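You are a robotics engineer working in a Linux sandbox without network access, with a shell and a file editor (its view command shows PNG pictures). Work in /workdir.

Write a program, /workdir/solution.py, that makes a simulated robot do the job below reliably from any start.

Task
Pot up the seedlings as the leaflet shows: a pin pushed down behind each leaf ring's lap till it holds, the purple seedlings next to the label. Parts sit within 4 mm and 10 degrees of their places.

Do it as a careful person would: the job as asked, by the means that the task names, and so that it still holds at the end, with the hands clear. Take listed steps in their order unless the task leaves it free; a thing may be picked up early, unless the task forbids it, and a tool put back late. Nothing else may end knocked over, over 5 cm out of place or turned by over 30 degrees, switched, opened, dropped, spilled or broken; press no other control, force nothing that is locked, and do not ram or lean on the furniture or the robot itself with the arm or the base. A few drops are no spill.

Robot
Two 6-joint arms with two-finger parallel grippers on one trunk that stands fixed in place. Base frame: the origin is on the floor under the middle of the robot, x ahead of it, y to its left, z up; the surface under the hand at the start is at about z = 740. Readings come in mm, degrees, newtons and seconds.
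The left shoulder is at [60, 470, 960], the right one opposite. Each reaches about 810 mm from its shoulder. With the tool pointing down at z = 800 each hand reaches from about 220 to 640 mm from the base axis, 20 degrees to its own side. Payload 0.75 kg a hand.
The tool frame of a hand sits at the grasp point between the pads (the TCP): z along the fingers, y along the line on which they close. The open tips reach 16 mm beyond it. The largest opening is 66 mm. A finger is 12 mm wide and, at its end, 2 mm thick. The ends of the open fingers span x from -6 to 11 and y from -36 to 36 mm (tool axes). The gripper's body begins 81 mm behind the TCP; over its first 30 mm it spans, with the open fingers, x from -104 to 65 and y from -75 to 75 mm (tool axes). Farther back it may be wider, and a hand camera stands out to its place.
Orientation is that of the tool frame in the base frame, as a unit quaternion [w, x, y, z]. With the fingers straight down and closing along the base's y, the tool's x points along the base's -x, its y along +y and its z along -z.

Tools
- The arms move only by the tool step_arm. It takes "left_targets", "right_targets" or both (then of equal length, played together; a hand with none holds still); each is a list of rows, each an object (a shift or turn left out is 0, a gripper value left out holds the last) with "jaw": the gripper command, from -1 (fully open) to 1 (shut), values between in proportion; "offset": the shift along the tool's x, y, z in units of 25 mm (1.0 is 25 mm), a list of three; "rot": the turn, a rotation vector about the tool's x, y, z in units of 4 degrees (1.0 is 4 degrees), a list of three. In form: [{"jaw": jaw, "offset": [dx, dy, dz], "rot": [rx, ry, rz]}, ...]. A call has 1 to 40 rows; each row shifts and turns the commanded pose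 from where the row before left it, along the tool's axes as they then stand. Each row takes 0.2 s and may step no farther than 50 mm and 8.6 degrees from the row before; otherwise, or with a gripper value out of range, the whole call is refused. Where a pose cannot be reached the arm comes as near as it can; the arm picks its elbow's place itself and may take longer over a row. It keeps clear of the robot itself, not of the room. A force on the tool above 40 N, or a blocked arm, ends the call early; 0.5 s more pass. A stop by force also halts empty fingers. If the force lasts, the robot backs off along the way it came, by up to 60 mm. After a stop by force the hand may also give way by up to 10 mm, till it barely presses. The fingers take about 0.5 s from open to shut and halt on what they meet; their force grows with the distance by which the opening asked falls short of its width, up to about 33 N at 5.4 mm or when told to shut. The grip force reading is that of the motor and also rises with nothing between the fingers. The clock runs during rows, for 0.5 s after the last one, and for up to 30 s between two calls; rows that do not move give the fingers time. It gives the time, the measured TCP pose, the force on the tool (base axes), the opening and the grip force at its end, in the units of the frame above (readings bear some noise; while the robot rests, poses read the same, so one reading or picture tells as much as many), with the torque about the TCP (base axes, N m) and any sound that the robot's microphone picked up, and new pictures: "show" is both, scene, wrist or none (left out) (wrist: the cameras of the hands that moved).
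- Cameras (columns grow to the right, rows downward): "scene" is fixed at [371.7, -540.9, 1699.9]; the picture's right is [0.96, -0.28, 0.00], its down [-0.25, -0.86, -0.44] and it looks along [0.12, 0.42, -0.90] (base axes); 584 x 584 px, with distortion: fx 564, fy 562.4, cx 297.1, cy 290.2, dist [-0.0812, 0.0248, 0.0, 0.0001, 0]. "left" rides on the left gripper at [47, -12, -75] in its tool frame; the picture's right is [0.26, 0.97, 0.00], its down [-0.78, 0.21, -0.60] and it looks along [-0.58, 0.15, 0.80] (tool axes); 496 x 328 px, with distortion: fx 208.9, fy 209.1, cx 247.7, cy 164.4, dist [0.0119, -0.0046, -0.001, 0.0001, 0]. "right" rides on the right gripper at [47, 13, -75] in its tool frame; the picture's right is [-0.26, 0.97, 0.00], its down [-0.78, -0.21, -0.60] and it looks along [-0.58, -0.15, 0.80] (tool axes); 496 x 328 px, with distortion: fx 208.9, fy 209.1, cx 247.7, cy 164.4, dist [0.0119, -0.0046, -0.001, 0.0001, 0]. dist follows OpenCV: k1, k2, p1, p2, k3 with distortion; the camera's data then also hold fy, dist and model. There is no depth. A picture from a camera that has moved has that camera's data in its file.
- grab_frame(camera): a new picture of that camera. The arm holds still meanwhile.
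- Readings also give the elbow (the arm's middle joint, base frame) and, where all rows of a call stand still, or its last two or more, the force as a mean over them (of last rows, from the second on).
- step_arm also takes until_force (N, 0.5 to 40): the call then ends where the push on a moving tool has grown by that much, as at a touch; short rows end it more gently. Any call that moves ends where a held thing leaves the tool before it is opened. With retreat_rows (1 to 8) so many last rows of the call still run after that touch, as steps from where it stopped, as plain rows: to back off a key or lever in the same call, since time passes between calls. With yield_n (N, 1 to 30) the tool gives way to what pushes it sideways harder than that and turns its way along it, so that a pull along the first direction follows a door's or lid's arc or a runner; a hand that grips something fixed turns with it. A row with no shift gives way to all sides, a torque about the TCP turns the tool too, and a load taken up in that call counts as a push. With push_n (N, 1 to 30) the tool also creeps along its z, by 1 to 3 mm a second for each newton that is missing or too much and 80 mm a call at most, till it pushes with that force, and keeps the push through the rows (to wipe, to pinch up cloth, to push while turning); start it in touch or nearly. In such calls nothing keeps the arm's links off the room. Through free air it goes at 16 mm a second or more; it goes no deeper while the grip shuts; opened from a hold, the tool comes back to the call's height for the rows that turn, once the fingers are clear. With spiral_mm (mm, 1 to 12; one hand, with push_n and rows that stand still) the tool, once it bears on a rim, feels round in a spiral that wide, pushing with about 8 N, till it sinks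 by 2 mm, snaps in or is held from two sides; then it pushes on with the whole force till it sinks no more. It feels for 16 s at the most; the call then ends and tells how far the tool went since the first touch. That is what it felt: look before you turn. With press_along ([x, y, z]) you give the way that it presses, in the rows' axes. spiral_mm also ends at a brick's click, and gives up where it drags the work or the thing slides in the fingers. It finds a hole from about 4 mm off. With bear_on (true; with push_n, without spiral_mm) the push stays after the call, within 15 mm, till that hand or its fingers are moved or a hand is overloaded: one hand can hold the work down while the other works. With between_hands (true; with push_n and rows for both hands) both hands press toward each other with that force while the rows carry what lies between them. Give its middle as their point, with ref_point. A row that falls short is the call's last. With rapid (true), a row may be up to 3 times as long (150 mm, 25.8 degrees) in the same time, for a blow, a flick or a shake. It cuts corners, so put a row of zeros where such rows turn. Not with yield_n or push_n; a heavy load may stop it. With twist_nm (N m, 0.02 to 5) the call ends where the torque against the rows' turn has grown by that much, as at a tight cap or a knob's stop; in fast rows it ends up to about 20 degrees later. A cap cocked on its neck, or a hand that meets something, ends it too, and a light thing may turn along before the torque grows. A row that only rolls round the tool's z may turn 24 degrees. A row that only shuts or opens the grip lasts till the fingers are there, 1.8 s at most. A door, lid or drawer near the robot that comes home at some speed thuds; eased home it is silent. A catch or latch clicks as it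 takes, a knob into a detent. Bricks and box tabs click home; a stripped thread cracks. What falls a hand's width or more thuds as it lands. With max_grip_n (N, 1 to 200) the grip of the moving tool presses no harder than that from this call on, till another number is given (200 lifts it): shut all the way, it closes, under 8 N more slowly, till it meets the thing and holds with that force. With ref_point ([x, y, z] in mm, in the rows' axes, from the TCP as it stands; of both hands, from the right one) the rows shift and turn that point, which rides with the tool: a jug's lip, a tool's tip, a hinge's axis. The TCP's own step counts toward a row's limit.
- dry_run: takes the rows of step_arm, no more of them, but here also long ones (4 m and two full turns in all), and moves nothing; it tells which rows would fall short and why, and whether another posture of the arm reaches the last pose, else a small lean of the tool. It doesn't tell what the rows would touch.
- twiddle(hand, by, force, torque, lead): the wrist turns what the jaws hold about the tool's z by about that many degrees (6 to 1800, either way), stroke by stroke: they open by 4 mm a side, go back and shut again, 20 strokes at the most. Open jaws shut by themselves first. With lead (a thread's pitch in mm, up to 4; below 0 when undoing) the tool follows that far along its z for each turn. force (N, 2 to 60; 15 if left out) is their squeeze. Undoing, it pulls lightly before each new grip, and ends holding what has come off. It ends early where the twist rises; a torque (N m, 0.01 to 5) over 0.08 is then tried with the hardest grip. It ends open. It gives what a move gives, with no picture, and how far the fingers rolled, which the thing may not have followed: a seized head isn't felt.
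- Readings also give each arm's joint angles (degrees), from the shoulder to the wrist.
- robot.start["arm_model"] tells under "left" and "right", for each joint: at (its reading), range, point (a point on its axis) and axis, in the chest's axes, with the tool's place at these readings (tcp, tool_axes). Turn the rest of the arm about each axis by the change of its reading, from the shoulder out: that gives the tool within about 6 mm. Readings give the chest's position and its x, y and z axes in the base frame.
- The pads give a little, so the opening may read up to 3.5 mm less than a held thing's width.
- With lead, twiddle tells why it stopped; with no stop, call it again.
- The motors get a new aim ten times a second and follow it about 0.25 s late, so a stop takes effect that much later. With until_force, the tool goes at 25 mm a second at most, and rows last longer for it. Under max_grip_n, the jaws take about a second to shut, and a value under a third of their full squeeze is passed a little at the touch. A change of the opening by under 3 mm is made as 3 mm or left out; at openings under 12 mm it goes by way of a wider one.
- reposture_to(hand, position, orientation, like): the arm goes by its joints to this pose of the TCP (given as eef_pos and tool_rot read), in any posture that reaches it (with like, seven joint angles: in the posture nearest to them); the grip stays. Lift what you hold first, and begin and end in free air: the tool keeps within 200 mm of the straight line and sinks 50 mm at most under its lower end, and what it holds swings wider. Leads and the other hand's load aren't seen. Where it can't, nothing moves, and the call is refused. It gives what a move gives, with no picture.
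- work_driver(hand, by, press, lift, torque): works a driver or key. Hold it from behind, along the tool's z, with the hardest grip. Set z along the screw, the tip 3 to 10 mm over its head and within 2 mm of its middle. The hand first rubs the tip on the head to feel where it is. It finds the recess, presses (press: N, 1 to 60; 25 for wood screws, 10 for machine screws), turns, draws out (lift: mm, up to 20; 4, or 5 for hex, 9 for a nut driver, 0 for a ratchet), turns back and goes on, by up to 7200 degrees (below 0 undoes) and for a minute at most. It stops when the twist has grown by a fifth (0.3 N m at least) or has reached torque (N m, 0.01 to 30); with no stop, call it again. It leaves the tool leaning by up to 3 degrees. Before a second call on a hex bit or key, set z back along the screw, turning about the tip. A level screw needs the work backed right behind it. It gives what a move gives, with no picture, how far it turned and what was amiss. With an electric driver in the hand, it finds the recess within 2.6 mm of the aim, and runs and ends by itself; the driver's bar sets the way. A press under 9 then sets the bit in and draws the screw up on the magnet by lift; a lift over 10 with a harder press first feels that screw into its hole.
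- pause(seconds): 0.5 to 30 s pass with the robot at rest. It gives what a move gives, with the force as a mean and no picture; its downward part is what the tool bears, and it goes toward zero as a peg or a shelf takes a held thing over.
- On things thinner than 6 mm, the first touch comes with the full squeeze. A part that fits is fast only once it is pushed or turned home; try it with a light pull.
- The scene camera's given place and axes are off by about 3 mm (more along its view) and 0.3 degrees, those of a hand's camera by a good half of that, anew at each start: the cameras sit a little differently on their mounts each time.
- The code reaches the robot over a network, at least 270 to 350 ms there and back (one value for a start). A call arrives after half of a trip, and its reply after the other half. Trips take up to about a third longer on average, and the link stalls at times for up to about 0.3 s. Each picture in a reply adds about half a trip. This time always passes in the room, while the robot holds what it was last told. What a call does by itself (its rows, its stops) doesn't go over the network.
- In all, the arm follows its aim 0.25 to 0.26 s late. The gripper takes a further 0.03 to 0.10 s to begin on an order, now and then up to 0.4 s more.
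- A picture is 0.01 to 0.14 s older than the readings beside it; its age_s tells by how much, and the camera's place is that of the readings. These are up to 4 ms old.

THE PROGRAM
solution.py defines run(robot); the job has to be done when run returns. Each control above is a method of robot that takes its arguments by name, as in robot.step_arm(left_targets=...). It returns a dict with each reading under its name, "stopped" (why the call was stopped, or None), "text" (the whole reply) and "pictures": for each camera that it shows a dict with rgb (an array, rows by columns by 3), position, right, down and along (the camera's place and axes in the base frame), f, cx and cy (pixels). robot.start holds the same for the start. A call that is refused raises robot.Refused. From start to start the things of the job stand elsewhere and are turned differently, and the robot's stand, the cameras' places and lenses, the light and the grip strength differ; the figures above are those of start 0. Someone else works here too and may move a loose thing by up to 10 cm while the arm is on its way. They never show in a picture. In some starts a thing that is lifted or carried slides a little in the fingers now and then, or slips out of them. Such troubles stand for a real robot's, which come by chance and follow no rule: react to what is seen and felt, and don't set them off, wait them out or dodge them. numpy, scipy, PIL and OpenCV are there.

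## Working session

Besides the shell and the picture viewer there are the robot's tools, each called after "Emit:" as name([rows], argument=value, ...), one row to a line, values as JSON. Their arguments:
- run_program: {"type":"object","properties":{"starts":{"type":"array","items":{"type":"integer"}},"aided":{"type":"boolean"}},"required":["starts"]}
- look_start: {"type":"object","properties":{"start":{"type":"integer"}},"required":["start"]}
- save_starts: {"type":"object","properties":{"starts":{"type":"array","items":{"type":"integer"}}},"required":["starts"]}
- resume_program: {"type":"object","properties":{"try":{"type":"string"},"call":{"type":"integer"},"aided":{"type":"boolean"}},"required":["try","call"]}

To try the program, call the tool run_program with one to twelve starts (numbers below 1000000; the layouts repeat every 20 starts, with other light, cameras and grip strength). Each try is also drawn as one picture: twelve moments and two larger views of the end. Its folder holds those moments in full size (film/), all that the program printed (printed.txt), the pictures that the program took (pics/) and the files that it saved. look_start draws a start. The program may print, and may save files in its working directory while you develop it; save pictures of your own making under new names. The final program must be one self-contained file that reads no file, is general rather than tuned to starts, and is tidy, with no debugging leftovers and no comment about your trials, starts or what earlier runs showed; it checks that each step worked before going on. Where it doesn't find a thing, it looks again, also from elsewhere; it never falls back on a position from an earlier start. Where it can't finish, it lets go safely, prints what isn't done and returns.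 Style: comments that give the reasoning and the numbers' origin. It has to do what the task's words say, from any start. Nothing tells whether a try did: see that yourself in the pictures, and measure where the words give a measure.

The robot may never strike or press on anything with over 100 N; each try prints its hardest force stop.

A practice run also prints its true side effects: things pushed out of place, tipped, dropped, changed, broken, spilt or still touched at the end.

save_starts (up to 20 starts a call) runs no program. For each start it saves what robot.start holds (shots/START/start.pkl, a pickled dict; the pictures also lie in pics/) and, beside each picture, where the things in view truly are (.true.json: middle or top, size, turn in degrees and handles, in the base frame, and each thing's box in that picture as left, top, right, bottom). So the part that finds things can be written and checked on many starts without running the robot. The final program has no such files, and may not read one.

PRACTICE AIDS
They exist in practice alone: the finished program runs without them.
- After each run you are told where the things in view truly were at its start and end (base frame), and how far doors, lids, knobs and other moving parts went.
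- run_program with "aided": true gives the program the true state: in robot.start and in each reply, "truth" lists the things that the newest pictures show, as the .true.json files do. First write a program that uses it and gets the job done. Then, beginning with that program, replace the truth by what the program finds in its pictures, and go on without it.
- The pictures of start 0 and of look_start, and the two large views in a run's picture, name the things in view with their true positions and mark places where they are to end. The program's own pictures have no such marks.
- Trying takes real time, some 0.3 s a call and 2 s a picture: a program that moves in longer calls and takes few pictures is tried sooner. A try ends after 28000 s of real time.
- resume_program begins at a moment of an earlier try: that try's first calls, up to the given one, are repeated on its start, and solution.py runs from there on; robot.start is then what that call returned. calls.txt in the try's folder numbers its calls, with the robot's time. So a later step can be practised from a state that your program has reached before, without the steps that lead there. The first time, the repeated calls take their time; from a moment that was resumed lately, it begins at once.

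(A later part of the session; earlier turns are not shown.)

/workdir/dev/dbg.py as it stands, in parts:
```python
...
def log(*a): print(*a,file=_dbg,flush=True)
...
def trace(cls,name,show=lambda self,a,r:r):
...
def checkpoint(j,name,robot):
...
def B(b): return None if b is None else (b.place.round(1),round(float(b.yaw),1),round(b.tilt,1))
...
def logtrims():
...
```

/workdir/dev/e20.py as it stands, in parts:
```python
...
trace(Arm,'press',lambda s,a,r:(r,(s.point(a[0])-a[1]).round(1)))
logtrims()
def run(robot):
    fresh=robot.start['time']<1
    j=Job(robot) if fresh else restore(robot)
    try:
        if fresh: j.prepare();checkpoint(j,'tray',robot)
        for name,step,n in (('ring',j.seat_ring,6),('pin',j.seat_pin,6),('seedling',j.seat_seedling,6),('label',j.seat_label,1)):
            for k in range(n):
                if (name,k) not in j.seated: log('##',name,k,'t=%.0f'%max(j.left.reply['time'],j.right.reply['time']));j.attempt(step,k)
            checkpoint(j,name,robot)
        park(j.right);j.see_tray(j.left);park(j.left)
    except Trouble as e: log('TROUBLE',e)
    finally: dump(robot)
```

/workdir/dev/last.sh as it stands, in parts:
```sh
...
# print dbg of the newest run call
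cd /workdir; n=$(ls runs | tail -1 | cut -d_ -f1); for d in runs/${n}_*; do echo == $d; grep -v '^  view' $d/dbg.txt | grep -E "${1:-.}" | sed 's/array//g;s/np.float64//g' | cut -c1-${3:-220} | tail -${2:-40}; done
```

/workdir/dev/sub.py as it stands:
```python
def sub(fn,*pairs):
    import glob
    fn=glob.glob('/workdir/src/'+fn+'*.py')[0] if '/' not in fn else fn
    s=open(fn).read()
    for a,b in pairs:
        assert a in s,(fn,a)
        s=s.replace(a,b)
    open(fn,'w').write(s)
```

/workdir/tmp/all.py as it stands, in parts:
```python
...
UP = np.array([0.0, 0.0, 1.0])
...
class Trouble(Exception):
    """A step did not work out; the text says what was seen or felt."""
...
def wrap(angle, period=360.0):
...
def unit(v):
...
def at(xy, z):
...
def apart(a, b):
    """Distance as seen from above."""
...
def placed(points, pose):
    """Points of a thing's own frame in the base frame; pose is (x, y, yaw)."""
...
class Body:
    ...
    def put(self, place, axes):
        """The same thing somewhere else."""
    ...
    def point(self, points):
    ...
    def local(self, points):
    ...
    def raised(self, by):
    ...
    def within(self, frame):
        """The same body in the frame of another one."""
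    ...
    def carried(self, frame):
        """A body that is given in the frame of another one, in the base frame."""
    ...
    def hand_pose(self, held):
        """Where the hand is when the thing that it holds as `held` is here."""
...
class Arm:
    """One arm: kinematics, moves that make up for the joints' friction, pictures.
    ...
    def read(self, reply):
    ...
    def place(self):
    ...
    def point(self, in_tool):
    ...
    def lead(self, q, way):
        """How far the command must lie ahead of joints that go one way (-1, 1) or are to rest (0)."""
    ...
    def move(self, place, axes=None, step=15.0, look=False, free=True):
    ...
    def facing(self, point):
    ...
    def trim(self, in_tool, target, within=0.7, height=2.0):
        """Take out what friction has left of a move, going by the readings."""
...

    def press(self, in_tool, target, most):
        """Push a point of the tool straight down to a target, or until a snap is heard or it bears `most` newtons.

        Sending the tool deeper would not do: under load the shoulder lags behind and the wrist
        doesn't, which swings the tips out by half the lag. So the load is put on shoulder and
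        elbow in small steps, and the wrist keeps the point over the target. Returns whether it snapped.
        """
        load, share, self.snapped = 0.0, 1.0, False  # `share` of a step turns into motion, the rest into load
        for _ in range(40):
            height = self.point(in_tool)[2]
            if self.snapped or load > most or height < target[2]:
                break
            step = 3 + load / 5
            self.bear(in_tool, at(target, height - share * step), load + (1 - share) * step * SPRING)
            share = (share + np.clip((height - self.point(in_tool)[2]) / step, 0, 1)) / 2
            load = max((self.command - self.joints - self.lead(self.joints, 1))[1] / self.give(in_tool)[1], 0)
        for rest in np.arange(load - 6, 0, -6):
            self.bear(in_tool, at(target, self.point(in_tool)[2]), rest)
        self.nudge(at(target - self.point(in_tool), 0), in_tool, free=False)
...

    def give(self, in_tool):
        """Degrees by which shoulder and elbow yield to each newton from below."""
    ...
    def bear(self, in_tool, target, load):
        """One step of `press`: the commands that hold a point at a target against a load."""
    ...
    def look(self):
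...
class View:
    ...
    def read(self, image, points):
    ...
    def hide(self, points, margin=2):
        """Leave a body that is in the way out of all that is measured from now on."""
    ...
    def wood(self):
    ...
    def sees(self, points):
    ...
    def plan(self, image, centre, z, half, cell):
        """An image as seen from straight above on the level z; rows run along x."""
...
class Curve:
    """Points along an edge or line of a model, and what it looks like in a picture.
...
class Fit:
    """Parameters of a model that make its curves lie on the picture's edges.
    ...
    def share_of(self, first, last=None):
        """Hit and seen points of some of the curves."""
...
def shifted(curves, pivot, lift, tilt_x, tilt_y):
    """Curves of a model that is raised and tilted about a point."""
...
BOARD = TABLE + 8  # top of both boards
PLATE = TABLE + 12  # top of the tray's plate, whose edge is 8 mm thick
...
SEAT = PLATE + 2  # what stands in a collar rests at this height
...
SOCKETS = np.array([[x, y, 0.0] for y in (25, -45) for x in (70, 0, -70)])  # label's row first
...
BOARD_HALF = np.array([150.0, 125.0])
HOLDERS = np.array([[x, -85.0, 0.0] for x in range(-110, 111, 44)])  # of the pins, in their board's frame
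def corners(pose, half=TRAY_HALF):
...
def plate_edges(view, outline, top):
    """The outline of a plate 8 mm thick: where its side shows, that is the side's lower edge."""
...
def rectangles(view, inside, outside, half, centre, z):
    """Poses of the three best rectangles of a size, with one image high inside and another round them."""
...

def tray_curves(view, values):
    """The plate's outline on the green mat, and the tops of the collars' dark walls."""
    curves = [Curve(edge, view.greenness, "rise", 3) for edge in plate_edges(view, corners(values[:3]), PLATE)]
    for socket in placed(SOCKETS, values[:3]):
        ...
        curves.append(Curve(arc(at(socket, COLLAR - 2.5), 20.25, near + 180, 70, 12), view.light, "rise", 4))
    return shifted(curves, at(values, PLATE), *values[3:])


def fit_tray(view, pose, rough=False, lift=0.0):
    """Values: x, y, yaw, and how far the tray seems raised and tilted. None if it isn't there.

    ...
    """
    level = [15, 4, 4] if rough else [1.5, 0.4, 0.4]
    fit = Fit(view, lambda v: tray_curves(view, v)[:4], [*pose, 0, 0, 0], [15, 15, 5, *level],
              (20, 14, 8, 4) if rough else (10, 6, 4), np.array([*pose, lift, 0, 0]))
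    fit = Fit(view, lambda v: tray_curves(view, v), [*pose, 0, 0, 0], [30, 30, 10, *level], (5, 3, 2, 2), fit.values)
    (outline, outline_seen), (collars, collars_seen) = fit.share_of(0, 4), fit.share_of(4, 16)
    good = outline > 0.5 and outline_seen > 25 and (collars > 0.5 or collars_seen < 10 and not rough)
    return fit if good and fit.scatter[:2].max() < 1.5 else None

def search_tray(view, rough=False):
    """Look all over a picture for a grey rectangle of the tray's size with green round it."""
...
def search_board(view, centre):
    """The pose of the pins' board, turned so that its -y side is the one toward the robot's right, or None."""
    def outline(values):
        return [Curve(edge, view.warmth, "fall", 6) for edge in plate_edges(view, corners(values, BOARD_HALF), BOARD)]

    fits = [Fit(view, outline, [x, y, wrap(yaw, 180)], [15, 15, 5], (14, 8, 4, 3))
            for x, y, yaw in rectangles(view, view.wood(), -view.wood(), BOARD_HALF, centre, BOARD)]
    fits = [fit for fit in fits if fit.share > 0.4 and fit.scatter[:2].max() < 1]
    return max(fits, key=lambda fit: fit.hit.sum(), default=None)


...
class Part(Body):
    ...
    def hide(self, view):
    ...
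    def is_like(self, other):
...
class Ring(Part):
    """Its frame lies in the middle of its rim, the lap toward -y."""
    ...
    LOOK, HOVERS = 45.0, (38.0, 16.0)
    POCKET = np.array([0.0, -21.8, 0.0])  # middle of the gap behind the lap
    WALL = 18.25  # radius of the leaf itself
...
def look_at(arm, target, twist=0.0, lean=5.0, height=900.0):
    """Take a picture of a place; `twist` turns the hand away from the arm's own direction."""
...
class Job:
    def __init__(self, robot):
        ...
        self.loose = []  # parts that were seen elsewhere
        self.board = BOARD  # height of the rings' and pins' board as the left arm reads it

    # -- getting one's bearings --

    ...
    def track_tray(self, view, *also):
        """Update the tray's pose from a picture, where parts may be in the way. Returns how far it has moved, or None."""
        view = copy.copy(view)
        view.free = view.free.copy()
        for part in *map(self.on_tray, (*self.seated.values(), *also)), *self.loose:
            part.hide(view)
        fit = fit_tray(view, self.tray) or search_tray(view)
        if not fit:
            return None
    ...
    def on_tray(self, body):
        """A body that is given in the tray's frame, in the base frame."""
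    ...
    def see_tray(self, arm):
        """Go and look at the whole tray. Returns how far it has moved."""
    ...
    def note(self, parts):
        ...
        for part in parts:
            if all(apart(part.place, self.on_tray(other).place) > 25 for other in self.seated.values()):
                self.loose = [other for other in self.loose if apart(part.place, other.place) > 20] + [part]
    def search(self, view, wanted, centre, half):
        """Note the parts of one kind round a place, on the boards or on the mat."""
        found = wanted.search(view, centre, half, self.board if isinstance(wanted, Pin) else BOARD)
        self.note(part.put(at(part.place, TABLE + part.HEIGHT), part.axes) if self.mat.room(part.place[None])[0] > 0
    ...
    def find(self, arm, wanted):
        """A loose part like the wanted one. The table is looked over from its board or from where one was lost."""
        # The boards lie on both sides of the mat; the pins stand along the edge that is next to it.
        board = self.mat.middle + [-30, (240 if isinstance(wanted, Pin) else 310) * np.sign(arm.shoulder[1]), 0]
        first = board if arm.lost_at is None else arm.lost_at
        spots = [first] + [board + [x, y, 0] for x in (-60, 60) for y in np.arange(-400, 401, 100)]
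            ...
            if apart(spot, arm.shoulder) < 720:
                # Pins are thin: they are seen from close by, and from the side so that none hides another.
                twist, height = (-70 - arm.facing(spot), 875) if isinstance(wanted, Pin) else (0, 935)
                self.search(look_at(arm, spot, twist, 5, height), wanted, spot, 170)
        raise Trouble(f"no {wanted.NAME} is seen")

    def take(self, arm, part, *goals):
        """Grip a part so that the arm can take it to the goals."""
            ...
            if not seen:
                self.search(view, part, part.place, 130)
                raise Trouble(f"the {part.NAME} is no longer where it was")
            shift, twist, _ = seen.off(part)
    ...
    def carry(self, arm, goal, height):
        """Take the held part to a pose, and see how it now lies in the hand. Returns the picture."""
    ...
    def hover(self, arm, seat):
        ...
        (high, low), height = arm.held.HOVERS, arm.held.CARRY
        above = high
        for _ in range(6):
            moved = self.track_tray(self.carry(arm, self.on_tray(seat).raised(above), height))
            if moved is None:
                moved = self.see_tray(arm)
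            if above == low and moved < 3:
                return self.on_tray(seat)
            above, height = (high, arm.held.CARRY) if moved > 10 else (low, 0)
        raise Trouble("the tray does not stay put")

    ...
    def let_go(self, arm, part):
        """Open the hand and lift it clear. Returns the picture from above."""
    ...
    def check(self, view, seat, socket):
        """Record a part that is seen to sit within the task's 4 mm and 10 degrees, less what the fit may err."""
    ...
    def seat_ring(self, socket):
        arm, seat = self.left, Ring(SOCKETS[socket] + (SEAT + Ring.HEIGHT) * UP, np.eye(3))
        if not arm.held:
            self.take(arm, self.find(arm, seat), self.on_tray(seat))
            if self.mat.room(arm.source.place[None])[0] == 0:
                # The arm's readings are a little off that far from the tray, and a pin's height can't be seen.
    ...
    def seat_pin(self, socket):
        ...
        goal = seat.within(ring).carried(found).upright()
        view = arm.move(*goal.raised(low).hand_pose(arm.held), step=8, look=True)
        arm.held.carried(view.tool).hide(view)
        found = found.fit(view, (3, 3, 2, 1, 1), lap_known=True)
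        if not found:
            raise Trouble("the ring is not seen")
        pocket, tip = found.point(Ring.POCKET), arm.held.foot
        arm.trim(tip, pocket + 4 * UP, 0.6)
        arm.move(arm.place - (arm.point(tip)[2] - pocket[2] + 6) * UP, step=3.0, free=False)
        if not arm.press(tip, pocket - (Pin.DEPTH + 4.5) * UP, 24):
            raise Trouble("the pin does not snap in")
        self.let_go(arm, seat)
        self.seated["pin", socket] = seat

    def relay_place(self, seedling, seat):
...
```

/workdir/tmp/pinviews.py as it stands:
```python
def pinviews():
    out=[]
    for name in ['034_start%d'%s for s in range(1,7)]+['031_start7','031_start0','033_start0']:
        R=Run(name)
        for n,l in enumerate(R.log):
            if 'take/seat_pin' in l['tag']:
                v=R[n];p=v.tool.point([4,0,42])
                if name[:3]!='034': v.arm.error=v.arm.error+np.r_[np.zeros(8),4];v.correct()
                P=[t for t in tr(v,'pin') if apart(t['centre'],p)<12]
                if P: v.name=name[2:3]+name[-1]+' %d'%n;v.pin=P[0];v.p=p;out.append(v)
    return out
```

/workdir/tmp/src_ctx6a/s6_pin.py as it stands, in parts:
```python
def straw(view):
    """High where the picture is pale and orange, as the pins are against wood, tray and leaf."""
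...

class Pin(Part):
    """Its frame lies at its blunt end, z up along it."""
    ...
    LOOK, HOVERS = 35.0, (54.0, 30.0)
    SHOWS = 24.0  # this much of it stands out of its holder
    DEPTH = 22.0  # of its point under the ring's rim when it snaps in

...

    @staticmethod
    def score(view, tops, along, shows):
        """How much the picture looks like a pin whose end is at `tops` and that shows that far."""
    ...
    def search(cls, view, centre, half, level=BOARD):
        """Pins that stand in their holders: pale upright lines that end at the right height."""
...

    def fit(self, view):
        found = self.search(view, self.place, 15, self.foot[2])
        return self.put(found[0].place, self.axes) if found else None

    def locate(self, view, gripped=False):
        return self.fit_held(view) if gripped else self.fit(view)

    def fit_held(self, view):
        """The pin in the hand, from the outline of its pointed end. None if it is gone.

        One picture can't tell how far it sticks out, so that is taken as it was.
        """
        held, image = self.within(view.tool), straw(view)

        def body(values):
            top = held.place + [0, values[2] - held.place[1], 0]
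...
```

View /workdir/tmp/a.png

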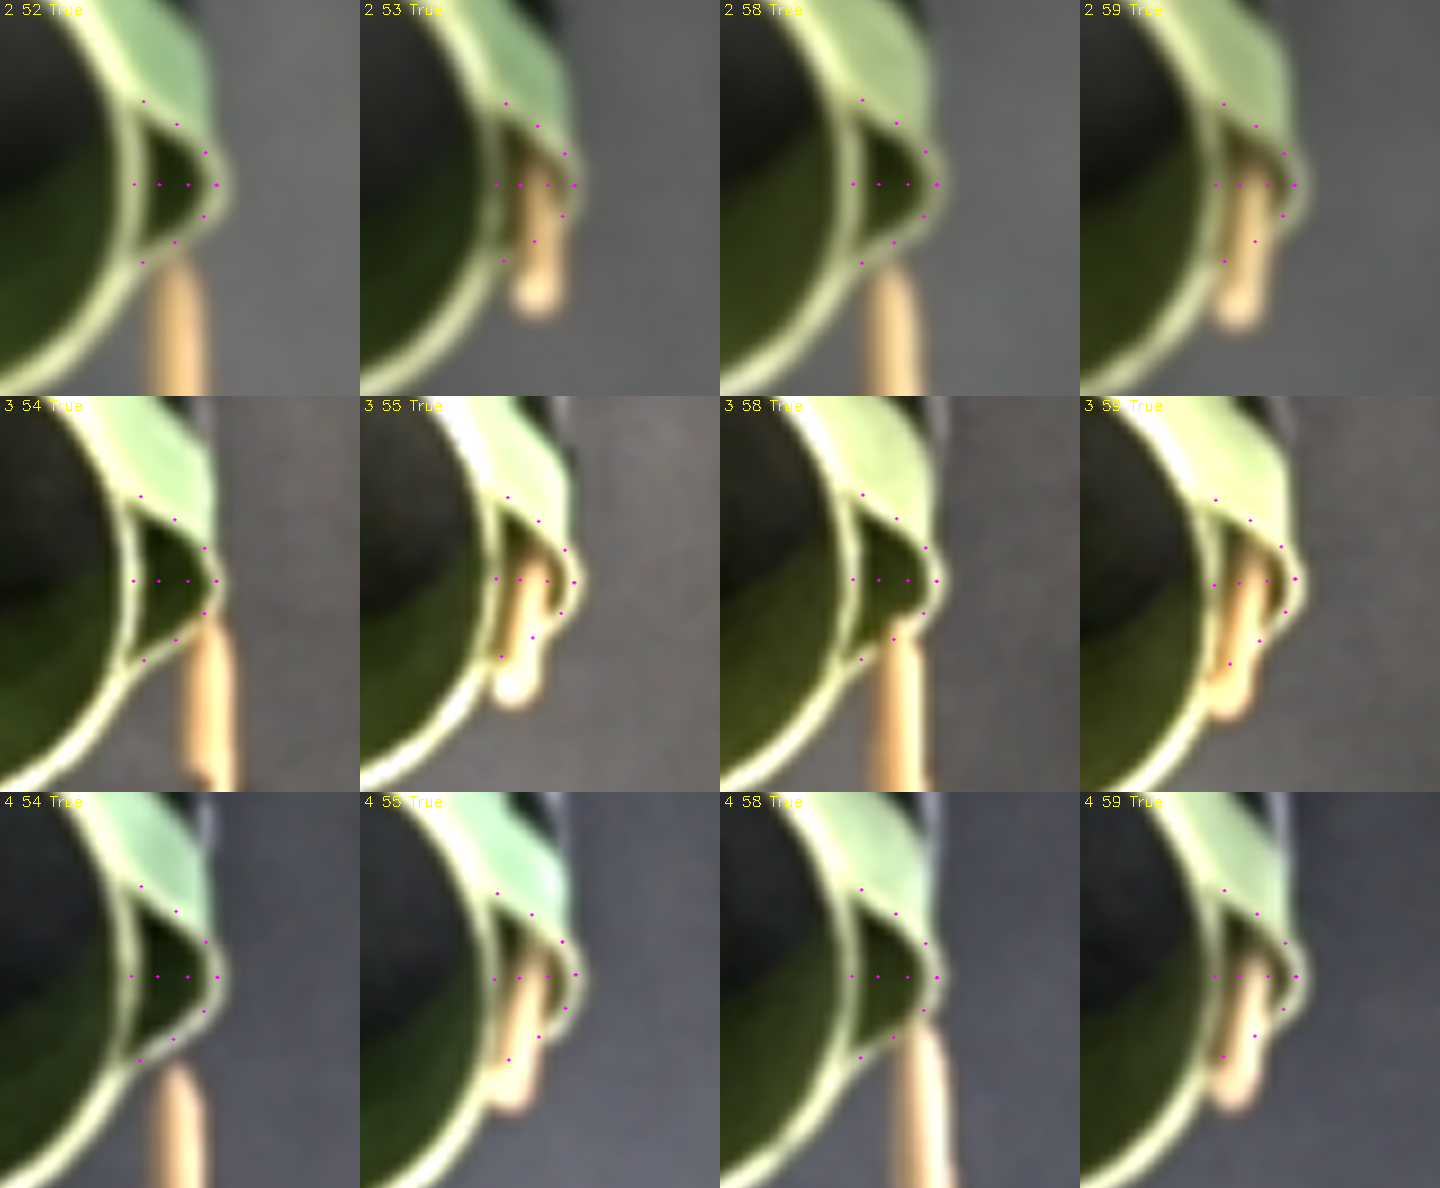

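```bash
cd /workdir && python3 - <<'E'
exec(open('dev/sub.py').read())
sub('s5',("POCKET = np.array([0.0, -21.8, 0.0])  # middle of the gap behind the lap","POCKET = np.array([0.0, -21.0, 0.0])  # middle of the gap behind the lap, 2 mm from its edges"))
s=open('src/s6_pin.py').read()
a=s.index('    @staticmethod\n    def score');b=s.index('    def locate')
s=s[:a]+'''    def fit(self, view):
        """The pin in its holder, or None: a streak that is brighter or yellower than wood, and ends at the right height."""
        image = cv2.GaussianBlur(view.rgb @ np.float32([0.65, 0.35, -0.8]), (0, 0), 0.5) / view.around
        tops = view.plan(image, self.place, self.place[2], 9, 0.5)[2].reshape(-1, 3)

        def streak(below):
            points = tops - below * UP
            side = 3.2 * unit(np.cross(UP, points - view.eye))
            return view.read(image, points) - np.maximum(view.read(image, points + side), view.read(image, points - side))

        score = np.mean([streak(d) for d in np.linspace(1, 15, 6)], 0) - np.maximum([streak(-3), streak(-6)], 0).mean(0)
        score *= view.sees(tops)
        return self.put(tops[score.argmax()], self.axes) if score.max() > 5 else None  # bare wood gives 3, a pin 9 or more

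'''+s[b:]
a=s.index('def straw');b=s.index('class Pin')
s=s[:a]+s[b:]
s=s.replace("held, image = self.within(view.tool), straw(view)","held = self.within(view.tool)\n        image = 0.7 * view.warmth - 0.6 * view.greenness + 0.4 * view.light  # pale orange against tray, mat and leaf")
s=s.replace("    SHOWS = 24.0  # this much of it stands out of its holder\n","")
open('src/s6_pin.py','w').write(s)

sub('s2',('''    def press(self, in_tool, target, most):''','''    def ease_down(self, in_tool, target):
        """Lower a point of the tool in small steps, lined up anew before each. Returns whether nothing was in the way."""
        load = 0.0
        for _ in range(20):
            self.trim(in_tool, target, 0.5, np.inf)
            height = self.point(in_tool)[2]
            if height < target[2] or load > 3:  # friction alone can hold back about 2 N
                break
            self.bear(in_tool, at(target, height - 2), load)
            load = load + 0.8 if height - self.point(in_tool)[2] < 0.7 else load / 2
        return height < target[2]

    def press(self, in_tool, target, most):'''))

sub('s4',('''def tray_curves(view, values):
    """The plate's outline on the green mat, and the tops of the collars' dark walls."""
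''','''def tray_curves(view, values, marks):
    """The plate's outline on the green mat, the tops of the collars' dark walls, and further curves in its frame."""
'''),
('''    return shifted(curves, at(values, PLATE), *values[3:])
''','''    curves += [Curve(placed(mark.points, values), mark.image, mark.kind, mark.least, mark.free) for mark in marks]
    return shifted(curves, at(values, PLATE), *values[3:])
'''),
("def fit_tray(view, pose, rough=False, lift=0.0):","def fit_tray(view, pose, rough=False, lift=0.0, marks=()):"),
("tray_curves(view, v)[:4]","tray_curves(view, v, ())[:4]"),
("lambda v: tray_curves(view, v), [*pose, 0, 0, 0], [30, 30, 10, *level], (5, 3, 2, 2), fit.values)","lambda v: tray_curves(view, v, marks), [*pose, 0, 0, 0], [30, 30, 10, *level], (5, 3, 2, 2), fit.values)"),
('''    (outline, outline_seen), (collars, collars_seen) = fit.share_of(0, 4), fit.share_of(4, 16)
    good = outline > 0.5 and outline_seen > 25 and (collars > 0.5 or collars_seen < 10 and not rough)
''','''    (outline, outline_seen), (inner, inner_seen) = fit.share_of(0, 4), fit.share_of(4, len(fit.curves))
    good = outline > 0.5 and outline_seen > 15 and (inner > 0.5 or inner_seen < 10 and not rough)
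'''),
('''    """The pose of the pins' board, turned so that its -y side is the one toward the robot's right, or None."""
    def outline(values):
        return [Curve(edge, view.warmth, "fall", 6) for edge in plate_edges(view, corners(values, BOARD_HALF), BOARD)]

    fits = [Fit(view, outline, [x, y, wrap(yaw, 180)], [15, 15, 5], (14, 8, 4, 3))
            for x, y, yaw in rectangles(view, view.wood(), -view.wood(), BOARD_HALF, centre, BOARD)]
    fits = [fit for fit in fits if fit.share > 0.4 and fit.scatter[:2].max() < 1]
    return max(fits, key=lambda fit: fit.hit.sum(), default=None)
''','''    """The pins' board, from its edge along the pins and the two corners there, or None."""
    def outline(values):
        _, near, along, far = plate_edges(view, corners(values, BOARD_HALF), BOARD)
        return [Curve(edge, view.warmth, "fall", 6) for edge in (along, near, far[:14])]  # a card stands on the rest

    fits = [Fit(view, outline, [x, y, wrap(yaw, 90)], [25, 25, 5], (24, 14, 8, 4, 3))
            for x, y, yaw in rectangles(view, view.wood(), -view.wood(), BOARD_HALF, centre, BOARD)]
    fits = [fit for fit in fits if all(share > 0.6 and seen > 12 for share, seen in map(fit.share_of, (0, 1)))]
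    return max(fits, key=lambda fit: fit.hit.sum(), default=None)
'''))

sub('s8',('''        view = copy.copy(view)
        view.free = view.free.copy()
        for part in *map(self.on_tray, (*self.seated.values(), *also)), *self.loose:
            part.hide(view)
        fit = fit_tray(view, self.tray) or search_tray(view)
''','''        view, parts = copy.copy(view), [*map(self.on_tray, (*self.seated.values(), *also)), *self.loose]
        for hides_rims in True, False:  # the rings hide the collars, but their rims serve as well
            unhidden, view.free = view.free, view.free.copy()
            for part in parts:
                if isinstance(part, Ring) != hides_rims:
                    part.hide(view)
        rims = [Curve(ring.point(Ring.RIM), view.light, "line", 5, unhidden)
                for ring in self.seated.values() if isinstance(ring, Ring)]
        fit = fit_tray(view, self.tray, marks=rims) or search_tray(view)
'''),
("""        self.board = BOARD  # height of the rings' and pins' board as the left arm reads it
""","""        self.board = BOARD  # height of the rings' and pins' board as the left arm reads it
        self.holders, self.board_pose = list(HOLDERS), None  # those that should still have their pin
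"""))

sub('s9',('''            if all(apart(part.place, self.on_tray(other).place) > 25 for other in self.seated.values()):''',
'''            if all(apart(part.place, self.on_tray(other).place) > 25 for other in self.seated.values() if other.is_like(part)):'''),
("found = wanted.search(view, centre, half, self.board if isinstance(wanted, Pin) else BOARD)","found = wanted.search(view, centre, half)"),
('''        # The boards lie on both sides of the mat; the pins stand along the edge that is next to it.
        board = self.mat.middle + [-30, (240 if isinstance(wanted, Pin) else 310) * np.sign(arm.shoulder[1]), 0]
''','''        board = self.mat.middle + [-30, 310 * np.sign(arm.shoulder[1]), 0]  # a board lies on each side of the mat
'''),
('''                # Pins are thin: they are seen from close by, and from the side so that none hides another.
                twist, height = (-70 - arm.facing(spot), 875) if isinstance(wanted, Pin) else (0, 935)
                self.search(look_at(arm, spot, twist, 5, height), wanted, spot, 170)
        raise Trouble(f"no {wanted.NAME} is seen")
''','''                self.search(look_at(arm, spot, 0, 5, 935), wanted, spot, 170)
        raise Trouble(f"no {wanted.NAME} is seen")

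    def see_board(self, arm):
        """Find the pins' board. The hand faces the mat, so that the row of pins runs across the picture."""
        for dx, dy in sorted(itertools.product((0, -70, 70), (0, -50, 50, 100)), key=np.linalg.norm):
            spot = self.mat.middle + [dx - 30, dy + 215, 0]
            fit = search_board(look_at(arm, spot, -85 - arm.facing(spot), 10, 960), spot)
            if fit:
                return fit.values
        raise Trouble("the pins' board is not seen")

    def take_pin(self, arm, goal):
        """Pins are too thin to be told from afar, so the hand goes from holder to holder."""
        for _ in range(len(self.holders) + 1):
            if self.board_pose is None:
                self.board_pose = self.see_board(arm)
            holder = self.holders.pop(0)
            try:
                return self.take(arm, Pin(at(placed(holder, self.board_pose), self.board + Pin.HEIGHT), np.eye(3)), goal)
            except Trouble as trouble:
                print(trouble)
                self.holders, self.board_pose = self.holders + [holder], None
        raise Trouble("no pin is found")
'''),
('''                self.search(view, part, part.place, 130)
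''','''                if not isinstance(part, Pin):
                    self.search(view, part, part.place, 130)
'''),
('''        above = high
        for _ in range(6):
            moved = self.track_tray(self.carry(arm, self.on_tray(seat).raised(above), height))
            if moved is None:
                moved = self.see_tray(arm)
            if above == low and moved < 3:
                return self.on_tray(seat)
            above, height = (high, arm.held.CARRY) if moved > 10 else (low, 0)
''','''        above, from_afar = high, np.inf
        for _ in range(8):
            moved = self.track_tray(self.carry(arm, self.on_tray(seat).raised(above), height))
            if moved is None and from_afar > 3:  # too little of it shows from here
                from_afar, moved = self.see_tray(arm), np.inf
            if above == low and (moved or 0) < 3:
                return self.on_tray(seat)
            above, height = (high, arm.held.CARRY) if (moved or 0) > 10 else (low, 0)
'''),
('''        if not arm.held:
            self.take(arm, self.find(arm, seat), self.on_tray(seat))
        high, low = Pin.HOVERS''','''        if not arm.held:
            self.take_pin(arm, self.on_tray(seat))
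        high, low = Pin.HOVERS'''),
('''        view = arm.move(*goal.raised(low).hand_pose(arm.held), step=8, look=True)
        arm.held.carried(view.tool).hide(view)
        found = found.fit(view, (3, 3, 2, 1, 1), lap_known=True)
        if not found:
            raise Trouble("the ring is not seen")
        pocket, tip = found.point(Ring.POCKET), arm.held.foot
        arm.trim(tip, pocket + 4 * UP, 0.6)
        arm.move(arm.place - (arm.point(tip)[2] - pocket[2] + 6) * UP, step=3.0, free=False)
        if not arm.press(tip, pocket - (Pin.DEPTH + 4.5) * UP, 24):
            raise Trouble("the pin does not snap in")
        self.let_go(arm, seat)
        self.seated["pin", socket] = seat
''','''        tip, view = arm.held.foot, arm.move(*goal.raised(low).hand_pose(arm.held), step=8, look=True)
        found = self.see_ring(view, found)
        # Pushed onto the leaf's edge, the pin would throw the ring over. So it is first eased in and looked at.
        if not arm.ease_down(tip, found.point(Ring.POCKET) - 7 * UP):
            raise Trouble("the pin has met the leaf's edge")
        entered = self.see_ring(arm.look(), found)
        if entered.tilt > 8 or apart(entered.point(Ring.POCKET), arm.point(tip)) > 2.5:
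            raise Trouble("the pin has missed the gap behind the lap")
        if not arm.press(tip, found.point(Ring.POCKET) - (Pin.DEPTH + 4.5) * UP, 24):
            raise Trouble("the pin does not snap in")
        self.check(self.let_go(arm, seat), Ring(SOCKETS[socket] + (SEAT + Ring.HEIGHT) * UP, np.eye(3)), socket)
        self.seated["pin", socket] = seat

    def see_ring(self, view, ring):
        view.arm.held.carried(view.tool).hide(view)
        ring = ring.fit(view, (3, 3, 2, 1, 1), lap_known=True)
        if not ring:
            raise Trouble("the ring under the pin is not seen")
        return ring
'''))
sub('dev/e20.py',("logtrims()","""trace(Job,'see_board')
trace(Job,'see_ring',lambda s,a,r:(B(r),r.sure,'tip in ring',r.local(a[0].arm.point(a[0].arm.held.foot)).round(1)))
_be=Arm.bear
def _bear(self,in_tool,target,load):
    _be(self,in_tool,target,load);log('  bear z %.1f load %.1f'%(self.point(in_tool)[2],load),(self.point(in_tool)-target).round(1),'lag %.1f'%((self.command-self.joints-self.lead(self.joints,1))[1]/self.give(in_tool)[1]),'F',self.force[2],'w',self.width)
Arm.bear=_bear
logtrims()"""),
("            checkpoint(j,name,robot)\n","            checkpoint(j,name,robot)\n            if name==UNTIL: return\n"),
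("KEY={","UNTIL=None\nKEY={"))
E
sed -i 's/^UNTIL=None/UNTIL="pin"/' dev/e20.py; dev/mk.sh e20; for s in 1 2 3 4 5 6; do t=$(grep "CHECKPOINT ring" runs/034_start$s/dbg.txt | sed 's/.*t=//'); echo $s $t $(awk -v t=$t '$2>=t-0.2 && $2<=t+0.2' runs/034_start$s/calls.txt); done
dev/t.sh <<'E'
exec(open('tmp/pinviews.py').read())
for v in pinviews():
    p=Pin(at(v.p,789),np.eye(3)).fit(v);print(v.name,None if p is None else (p.place-v.pin['centre'])[:2].round(1),end='; ')
E
```

```text
built
1 420.1 144 420.1 s step_arm
2 376.0 126 376.0 s step_arm
3 411.5 132 411.5 s step_arm
4 382.3 118 382.3 s step_arm
5 415.8 140 415.8 s step_arm
6 451.9 151 451.9 s step_arm
41 53 [ 1.  -4.2]; 41 57 [-0.8 -3.5]; 41 64 [-1.1 -1.7]; 41 72 [ 0.1 -4.5]; 41 76 [ 2.4 -4.5]; 42 50 [-2.5  0.2]; 42 54 [-1.6 -1.2]; 42 62 [-2.8 -1.2]; 42 69 [-2.3  0.5]; 42 73 [-2.1  0.4]; 43 52 [1.4 3.2]; 43 56 [1.9 3.3]; 43 60 [2.1 3.9]; 43 64 [1.7 4.4]; 43 68 [2.  2.8]; 43 77 [3.  5.4]; 44 52 [-0.7 -0.1]; 44 56 [-0.6 -1.2]; 44 60 [-1.3  0.9]; 44 65 [-0.7 -1.7]; 44 69 [-2.   1.1]; 44 79 [-1.8  1.6]; 45 53 [ 0.2 -4.3]; 45 57 [ 0.9 -4.6]; 45 63 [-0.4 -3.7]; 45 67 [-1.4 -4.2]; 46 55 [-1.8 -1.9]; 46 57 [-1.5 -2.1]; 46 58 [-1.9 -1.7]; 46 59 [-1.6 -1.3]; 46 60 [-2.2 -1.7]; 46 62 [-2.4 -1.5]; 46 64 [-2.1 -1.8]; 46 65 [-2.3 -1.5]; 17 53 [ 5.5 -3. ]; 17 54 [ 4.5 -2.6]; 10 70 [-0.6 -3.1]; 30 33 [-0.5 -3. ]; 30 37 [-0.8 -3.4]; 30 41 [-0.3 -3.2]; 30 45 [-0.5 -4.3]; 30 51 [-1.  -3.5]; 30 58 [-0.5 -3.3]; 
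```

Emit:
resume_program(try="034_start2", call=126, aided=true)

```text
start 2: the program ran to its end; ended at 1058 s after 411 calls; force stops 0; side effects: none; picture: runs/035_start2/film.png
truly, at the start (base frame, mm): black potting tray middle [452.0, 42.0, 757.0], turned -115.0 degrees; rolled leaf ring middle [317.0, 441.0, 765.0], turned -75.0 degrees; green plug seedling middle [349.0, -185.0, 789.0], turned -88.0 degrees; rolled leaf ring middle [318.0, 366.0, 765.0], turned -130.0 degrees; green plug seedling middle [466.0, -261.0, 789.0], turned -88.0 degrees; rolled leaf ring middle [401.0, 440.0, 765.0], turned -30.0 degrees; green plug seedling middle [339.0, -335.0, 789.0], turned 109.0 degrees; rolled leaf ring middle [400.0, 364.0, 765.0], turned -85.0 degrees; purple plug seedling middle [464.0, -181.0, 789.0], turned -88.0 degrees; rolled leaf ring middle [483.0, 443.0, 765.0], turned -110.0 degrees; purple plug seedling middle [351.0, -265.0, 789.0], turned -88.0 degrees; rolled leaf ring middle [484.0, 362.0, 765.0], turned -55.0 degrees; purple plug seedling middle [469.0, -341.0, 789.0], turned -88.0 degrees; yellow row label middle [557.0, -239.0, 789.0], turned -88.0 degrees; parts board middle [436.0, -262.0, 754.0], turned -88.0 degrees
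truly, at the end (base frame, mm): black potting tray middle [389.0, 69.0, 757.0], turned -179.0 degrees; rolled leaf ring middle [458.0, 119.0, 771.0], turned 175.0 degrees; green plug seedling middle [349.0, -185.0, 789.0], turned -88.0 degrees; rolled leaf ring middle [387.0, 116.0, 771.0], turned -179.0 degrees; green plug seedling middle [466.0, -261.0, 789.0], turned -88.0 degrees; rolled leaf ring middle [459.0, 48.0, 771.0], turned 178.0 degrees; green plug seedling middle [339.0, -335.0, 789.0], turned 109.0 degrees; rolled leaf ring middle [319.0, 45.0, 771.0], turned -173.0 degrees; purple plug seedling middle [464.0, -181.0, 789.0], turned -88.0 degrees; rolled leaf ring middle [317.0, 114.0, 771.0], turned 179.0 degrees; purple plug seedling middle [351.0, -265.0, 789.0], turned -88.0 degrees; rolled leaf ring middle [388.0, 46.0, 771.0], turned -178.0 degrees; purple plug seedling middle [469.0, -341.0, 789.0], turned -88.0 degrees; yellow row label middle [557.0, -239.0, 789.0], turned -88.0 degrees; palm rib pin middle [460.0, 66.0, 787.0], turned -142.0 degrees; palm rib pin middle [460.0, 137.0, 786.0], turned -160.0 degrees
seat_pin 1: the pin has met the leaf's edge
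```

Emit:
resume_program(try="034_start6", call=151, aided=true)

```text
start 6: the program ran to its end; ended at 1184 s after 409 calls; force stops 0; side effects: none; picture: runs/036_start6/film.png
truly, at the start (base frame, mm): black potting tray middle [520.0, 96.0, 757.0], turned -80.0 degrees; rolled leaf ring middle [431.0, 454.0, 765.0], turned -76.0 degrees; green plug seedling middle [449.0, -136.0, 789.0], turned -88.0 degrees; rolled leaf ring middle [431.0, 379.0, 765.0], turned -131.0 degrees; green plug seedling middle [567.0, -212.0, 789.0], turned -88.0 degrees; rolled leaf ring middle [516.0, 452.0, 765.0], turned -31.0 degrees; green plug seedling middle [435.0, -279.0, 789.0], turned -177.0 degrees; rolled leaf ring middle [514.0, 376.0, 765.0], turned -86.0 degrees; purple plug seedling middle [564.0, -132.0, 789.0], turned -88.0 degrees; rolled leaf ring middle [598.0, 454.0, 765.0], turned -111.0 degrees; purple plug seedling middle [452.0, -216.0, 789.0], turned -88.0 degrees; rolled leaf ring middle [597.0, 374.0, 765.0], turned -56.0 degrees; purple plug seedling middle [570.0, -292.0, 789.0], turned -88.0 degrees; yellow row label middle [657.0, -188.0, 789.0], turned -88.0 degrees; palm rib pin middle [433.0, 299.0, 768.0], turned 180.0 degrees; palm rib pin middle [565.0, 298.0, 768.0], turned 180.0 degrees
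truly, at the end (base frame, mm): black potting tray middle [479.0, 122.0, 757.0], turned -177.0 degrees; rolled leaf ring middle [407.0, 165.0, 771.0], turned -177.0 degrees; green plug seedling middle [449.0, -136.0, 789.0], turned -88.0 degrees; rolled leaf ring middle [546.0, 172.0, 771.0], turned 180.0 degrees; green plug seedling middle [567.0, -212.0, 789.0], turned -88.0 degrees; rolled leaf ring middle [551.0, 102.0, 771.0], turned 174.0 degrees; green plug seedling middle [435.0, -279.0, 789.0], turned -177.0 degrees; purple plug seedling middle [564.0, -132.0, 789.0], turned -88.0 degrees; rolled leaf ring middle [477.0, 168.0, 771.0], turned -177.0 degrees; purple plug seedling middle [452.0, -216.0, 789.0], turned -88.0 degrees; rolled leaf ring middle [481.0, 99.0, 771.0], turned 173.0 degrees; purple plug seedling middle [570.0, -292.0, 789.0], turned -88.0 degrees; yellow row label middle [657.0, -188.0, 789.0], turned -88.0 degrees; palm rib pin middle [546.0, 190.0, 787.0], turned -155.0 degrees; palm rib pin middle [553.0, 120.0, 786.0], turned -156.0 degrees; parts board middle [548.0, 383.0, 786.0], turned -91.0 degrees
the pin is no longer where it was
seat_pin 4: the pin has met the leaf's edge
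```

```bash
cd /workdir; sed 's/array//g;s/np.float64//g' runs/035_start2/dbg.txt | cut -c1-150 | awk '/## pin 0/,/## pin 2/' | head -120
```

```text
## pin 0 t=376
  view 0 _follow/look_at/see_board t=381
see_board [424.92 371.98   0.44]
  view 1 _follow/take/take_pin t=386
 trim [-1.32  1.11 -0.76] -> [-0.07 -0.53 -0.85] 1.6s
take ('pin', 'at', (([317.6, 284.6, 789.3]), 139.3, 0.0), 'true', ([320.0, 286.0, 768.0], 180.0, 2), 'lean 0', 'w', 1.3)
  view 2 _follow/carry/seat_pin t=399
carry (([3.9, 0.8, 7.9]), ([-0.2,  5. ,  0.3]), 'sh 1.00', 'w', 1.3)
  view 3 _follow/seat_pin/attempt t=401
see_ring ((([317.9,  42.6, 788.2]), -178.2, 0.4), False, 'tip in ring', ([  1.1, -22.7,   7.9]))
 trim [  1.11  -1.74 -14.88] -> [  0.1    0.02 -14.84] 3.3s
  bear z 793.5 load 0.0 [ 0.4 -0.  -0.5] lag -0.4 F 2.3 w 1.3
 trim [ -0.36   0.02 -12.33] -> [ -0.36   0.02 -12.33] 0.0s
  bear z 791.5 load 0.0 [-0.4 -0.8 -0. ] lag -0.4 F 2.1 w 1.3
 trim [  0.38   0.79 -10.3 ] -> [  0.17  -0.37 -10.18] 1.6s
  bear z 790.2 load 0.0 [ 0.7 -1.3  0.8] lag 0.6 F 3.1 w 1.3
 trim [-0.7   1.27 -9.01] -> [ 0.12 -0.04 -8.26] 1.6s
  bear z 787.9 load 0.0 [ 0.4 -0.4  0.5] lag -0.0 F 1.4 w 1.3
 trim [-0.42  0.45 -6.74] -> [ 0.45 -0.08 -6.45] 1.6s
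  bear z 786.0 load 0.0 [ 0.2 -2.2  0.3] lag 0.1 F 2.2 w 1.3
 trim [-0.22  2.16 -4.78] -> [ 0.15 -0.04 -4.07] 1.6s
  bear z 783.4 load 0.0 [ 0.6 -1.5  0.1] lag -0.1 F 2.9 w 1.3
 trim [-0.64  1.48 -2.21] -> [ 0.05 -0.04 -1.58] 7.9s
  bear z 782.4 load 0.0 [ 1.4 -1.7  1.7] lag 0.7 F 1.3 w 1.3
 trim [-1.36  1.7  -1.23] -> [-0.37  0.64 -2.68] 11.2s
  bear z 781.0 load 0.8 [ 0.4  0.5 -0.9] lag 0.2 F 2.6 w 1.3
 trim [-0.38 -0.45  0.19] -> [-0.52  0.68  0.63] 11.2s
  view 4 seat_pin/attempt/_run_code t=452
see_ring ((([317.6,  42.5, 788.7]), -178.2, 1.0), np.False_, 'tip in ring', ([ -0.8, -20.6,  -7.8]))
  bear z 780.0 load 0.0 [ 0.6 -1.3  2.5] lag 1.1 F 3.5 w 1.3
  bear z 774.8 load 1.6 [-1.4  2.1 -3.3] lag -0.5 F 2.6 w 1.3
  bear z 773.5 load 0.2 [-0.2 -1.   1. ] lag 0.4 F 3.8 w 1.3
  bear z 772.0 load 0.9 [-0.  -0.7  0.5] lag 0.9 F 4.9 w 1.3
  bear z 769.9 load 1.4 [-0.1 -1.2 -0.3] lag 1.6 F 4.3 w 1.3
 SOUND  [[1.0, 0.0, 0.0], [0.0, 1.0, 0.0], [0.0, 0.0, 1.0]] heard: snap
  bear z 766.6 load 2.1 [-0.6 -0.3 -1.4] lag 0.9 F 5.6 w 1.3
press (True, ([-0.5,  0.2,  5. ]))
  view 5 _follow/let_go/seat_pin/attempt t=465
check ('ring', 0, (([ 69.3,  26.1, 788.1]), 5.4, 0.5), 'true', ([319.0, 45.0, 771.0], -173.0, 0))
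## pin 1 t=465
  view 6 _follow/take/take_pin t=470
 trim [-0.68 -0.11 -0.11] -> [-0.68 -0.11 -0.11] 0.0s
take ('pin', 'at', (([362.1, 285.5, 789.3]), 143.5, 0.0), 'true', ([365.0, 287.0, 768.0], 180.0, 2), 'lean 0', 'w', 1.3)
  view 7 _follow/carry/seat_pin t=481
carry (([5.7, 0.9, 7. ]), ([-0.4,  4.4, -0.1]), 'sh 1.00', 'w', 1.3)
  view 8 _follow/seat_pin/attempt t=484
see_ring ((([387.7,  43.6, 788.3]), 179.0, 0.4), np.False_, 'tip in ring', ([  0.7, -23.4,   7.2]))
 trim [  0.63  -2.33 -14.25] -> [ -0.03   1.05 -15.72] 11.6s
  bear z 794.6 load 0.0 [ 0.1 -0.2 -0.5] lag -0.6 F 1.3 w 1.3
 trim [ -0.06   0.25 -13.26] -> [ -0.06   0.25 -13.26] 0.0s
  bear z 792.8 load 0.0 [ 0.  -1.1  0.2] lag -0.2 F 3.1 w 1.3
 trim [ -0.02   1.05 -11.44] -> [ -0.2   -0.34 -11.6 ] 6.4s
  bear z 791.7 load 0.0 [ 1.4 -0.9  0.7] lag 0.3 F 2.0 w 1.3
 trim [ -1.42   0.92 -10.35] -> [ -0.48  -0.12 -10.2 ] 4.8s
  bear z 790.5 load 0.0 [ 0.6 -1.9  0.9] lag 0.4 F 2.2 w 1.3
 trim [-0.57  1.88 -9.11] -> [-0.76 -0.1  -8.3 ] 11.2s
  bear z 789.1 load 0.0 [ 0.3 -1.9  1.4] lag 0.9 F 2.1 w 1.3
 trim [-0.32  1.88 -7.69] -> [-1.55  0.22 -7.39] 11.1s
  bear z 788.6 load 0.8 [ 1.7 -0.4  1.8] lag 1.8 F 4.5 w 1.3
 trim [-1.71  0.44 -7.17] -> [-0.35 -0.42 -6.94] 11.2s
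  bear z 788.2 load 1.6 [ 0.8 -1.4  1.9] lag 2.3 F 9.6 w 1.3
 trim [-0.83  1.38 -6.86] -> [ 0.3  -0.01 -6.91] 6.4s
  bear z 788.2 load 2.4 [ 0.7 -1.1  1.9] lag 3.3 F 8.5 w 1.3
 trim [-0.73  1.14 -6.86] -> [ 0.2  -0.19 -7.11] 4.8s
  view 9 _follow/carry/seat_pin t=563
carry (([5.7, 0.9, 7. ]), ([-0.2,  0.3, -0.3]), 'sh 1.00', 'w', 1.3)
  view 10 _follow/seat_pin/attempt t=566
see_ring ((([387.4,  44. , 788.2]), -175.5, 0.4), True, 'tip in ring', ([ -2.3, -20.5,   9.4]))
 trim [ -2.33   0.38 -16.36] -> [ -0.19   0.76 -16.03] 11.5s
  bear z 796.6 load 0.0 [ 0.6 -1.4  1.3] lag 0.5 F 2.4 w 1.3
 trim [ -0.56   1.38 -15.3 ] -> [  0.39   0.17 -14.95] 3.1s
  bear z 795.9 load 0.0 [1.8 0.1 1.7] lag 0.5 F 2.2 w 1.3
 trim [ -1.8   -0.15 -14.66] -> [  0.08  -0.21 -14.87] 8.0s
  bear z 794.8 load 0.8 [ 1.5 -1.6  0.6] lag 0.7 F 2.5 w 1.3
 trim [ -1.53   1.62 -13.5 ] -> [ -0.41  -0.28 -13.96] 3.2s
  bear z 794.5 load 0.4 [ 2.  -2.   1.2] lag 0.5 F 3.5 w 1.3
 trim [ -2.     2.05 -13.18] -> [  0.88  -0.48 -11.38] 11.4s
  bear z 792.5 load 0.2 [ 2.9 -0.1  1.9] lag 0.5 F 2.7 w 1.3
 trim [ -2.86   0.11 -11.26] -> [ -0.28  -0.25 -11.36] 4.8s
  bear z 790.8 load 1.0 [ 0.6 -2.1  0.1] lag 0.8 F 2.7 w 1.3
 trim [-0.58  2.08 -9.48] -> [ 0.01 -0.42 -8.98] 4.7s
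  bear z 788.8 load 0.5 [ 1.7 -1.5  0.5] lag 0.2 F 1.9 w 1.3
 trim [-1.7   1.52 -7.51] -> [ 0.05 -0.12 -7.56] 6.3s
  bear z 788.4 load 0.2 [ 1.8 -2.1  1.5] lag 0.7 F 6.3 w 1.3
 trim [-1.84  2.13 -7.07] -> [-0.25 -0.03 -7.56] 11.4s
  bear z 786.4 load 1.1 [ 0.7 -0.5 -0.4] lag 0.9 F 2.1 w 1.3
 trim [-0.7   0.49 -5.13] -> [ 0.6   0.1  -4.54] 11.2s
  bear z 784.7 load 0.5 [ 2.6 -0.7  0.9] lag 0.5 F 3.0 w 1.3
 trim [-2.56  0.69 -3.43] -> [ 0.3  -0.28 -3.16] 9.5s
  bear z 784.0 load 0.3 [ 1.  -1.2  1.5] lag 1.0 F 2.7 w 1.3
 trim [-1.02  1.16 -2.69] -> [ 0.2  -0.27 -2.65] 1.6s
  bear z 780.4 load 1.1 [ 0.3 -0.  -1.5] lag -0.0 F 2.8 w 1.3
 trim [-0.26  0.04  0.85] -> [-0.26  0.04  0.85] 0.0s
  view 11 seat_pin/attempt/_run_code t=668
see_ring ((([387.9,  44.3, 788.8]), -175.5, 1.6), np.False_, 'tip in ring', ([  0.1, -20.7,  -7.8]))
  bear z 777.8 load 0.0 [-0.1  0.4  0.3] lag -0.2 F 3.0 w 1.3
  bear z 776.2 load 0.1 [ 0.8 -0.7  1.3] lag 0.3 F 2.5 w 1.3
  bear z 775.3 load 0.7 [ 1.3 -0.9  1.3] lag 1.1 F 3.8 w 1.3
  bear z 772.4 load 1.7 [-0.   0.7 -1.3] lag 0.8 F 3.6 w 1.3
  bear z 770.4 load 1.2 [-0.   1.2  0.3] lag 1.0 F 4.5 w 1.3
  bear z 768.2 load 1.4 [ 0.2  0.8 -0.1] lag 1.1 F 3.7 w 1.3
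 SOUND  0.0, 0.0001], [0.0, 1.0, 0.0], [-0.0001, 0.0, 1.0]] heard: snap
  bear z 766.6 load 1.5 [0.7 0.  0.6] lag 1.5 F 6.4 w 1.3
press (True, ([-0.5,  0.7,  5.1]))
  view 12 _follow/let_go/seat_pin/attempt t=682
check ('ring', 1, (([  0.6,  26.2, 788.1]), 1.5, 0.5), 'true', ([388.0, 46.0, 771.0], -178.0, 0))
## pin 2 t=682
```

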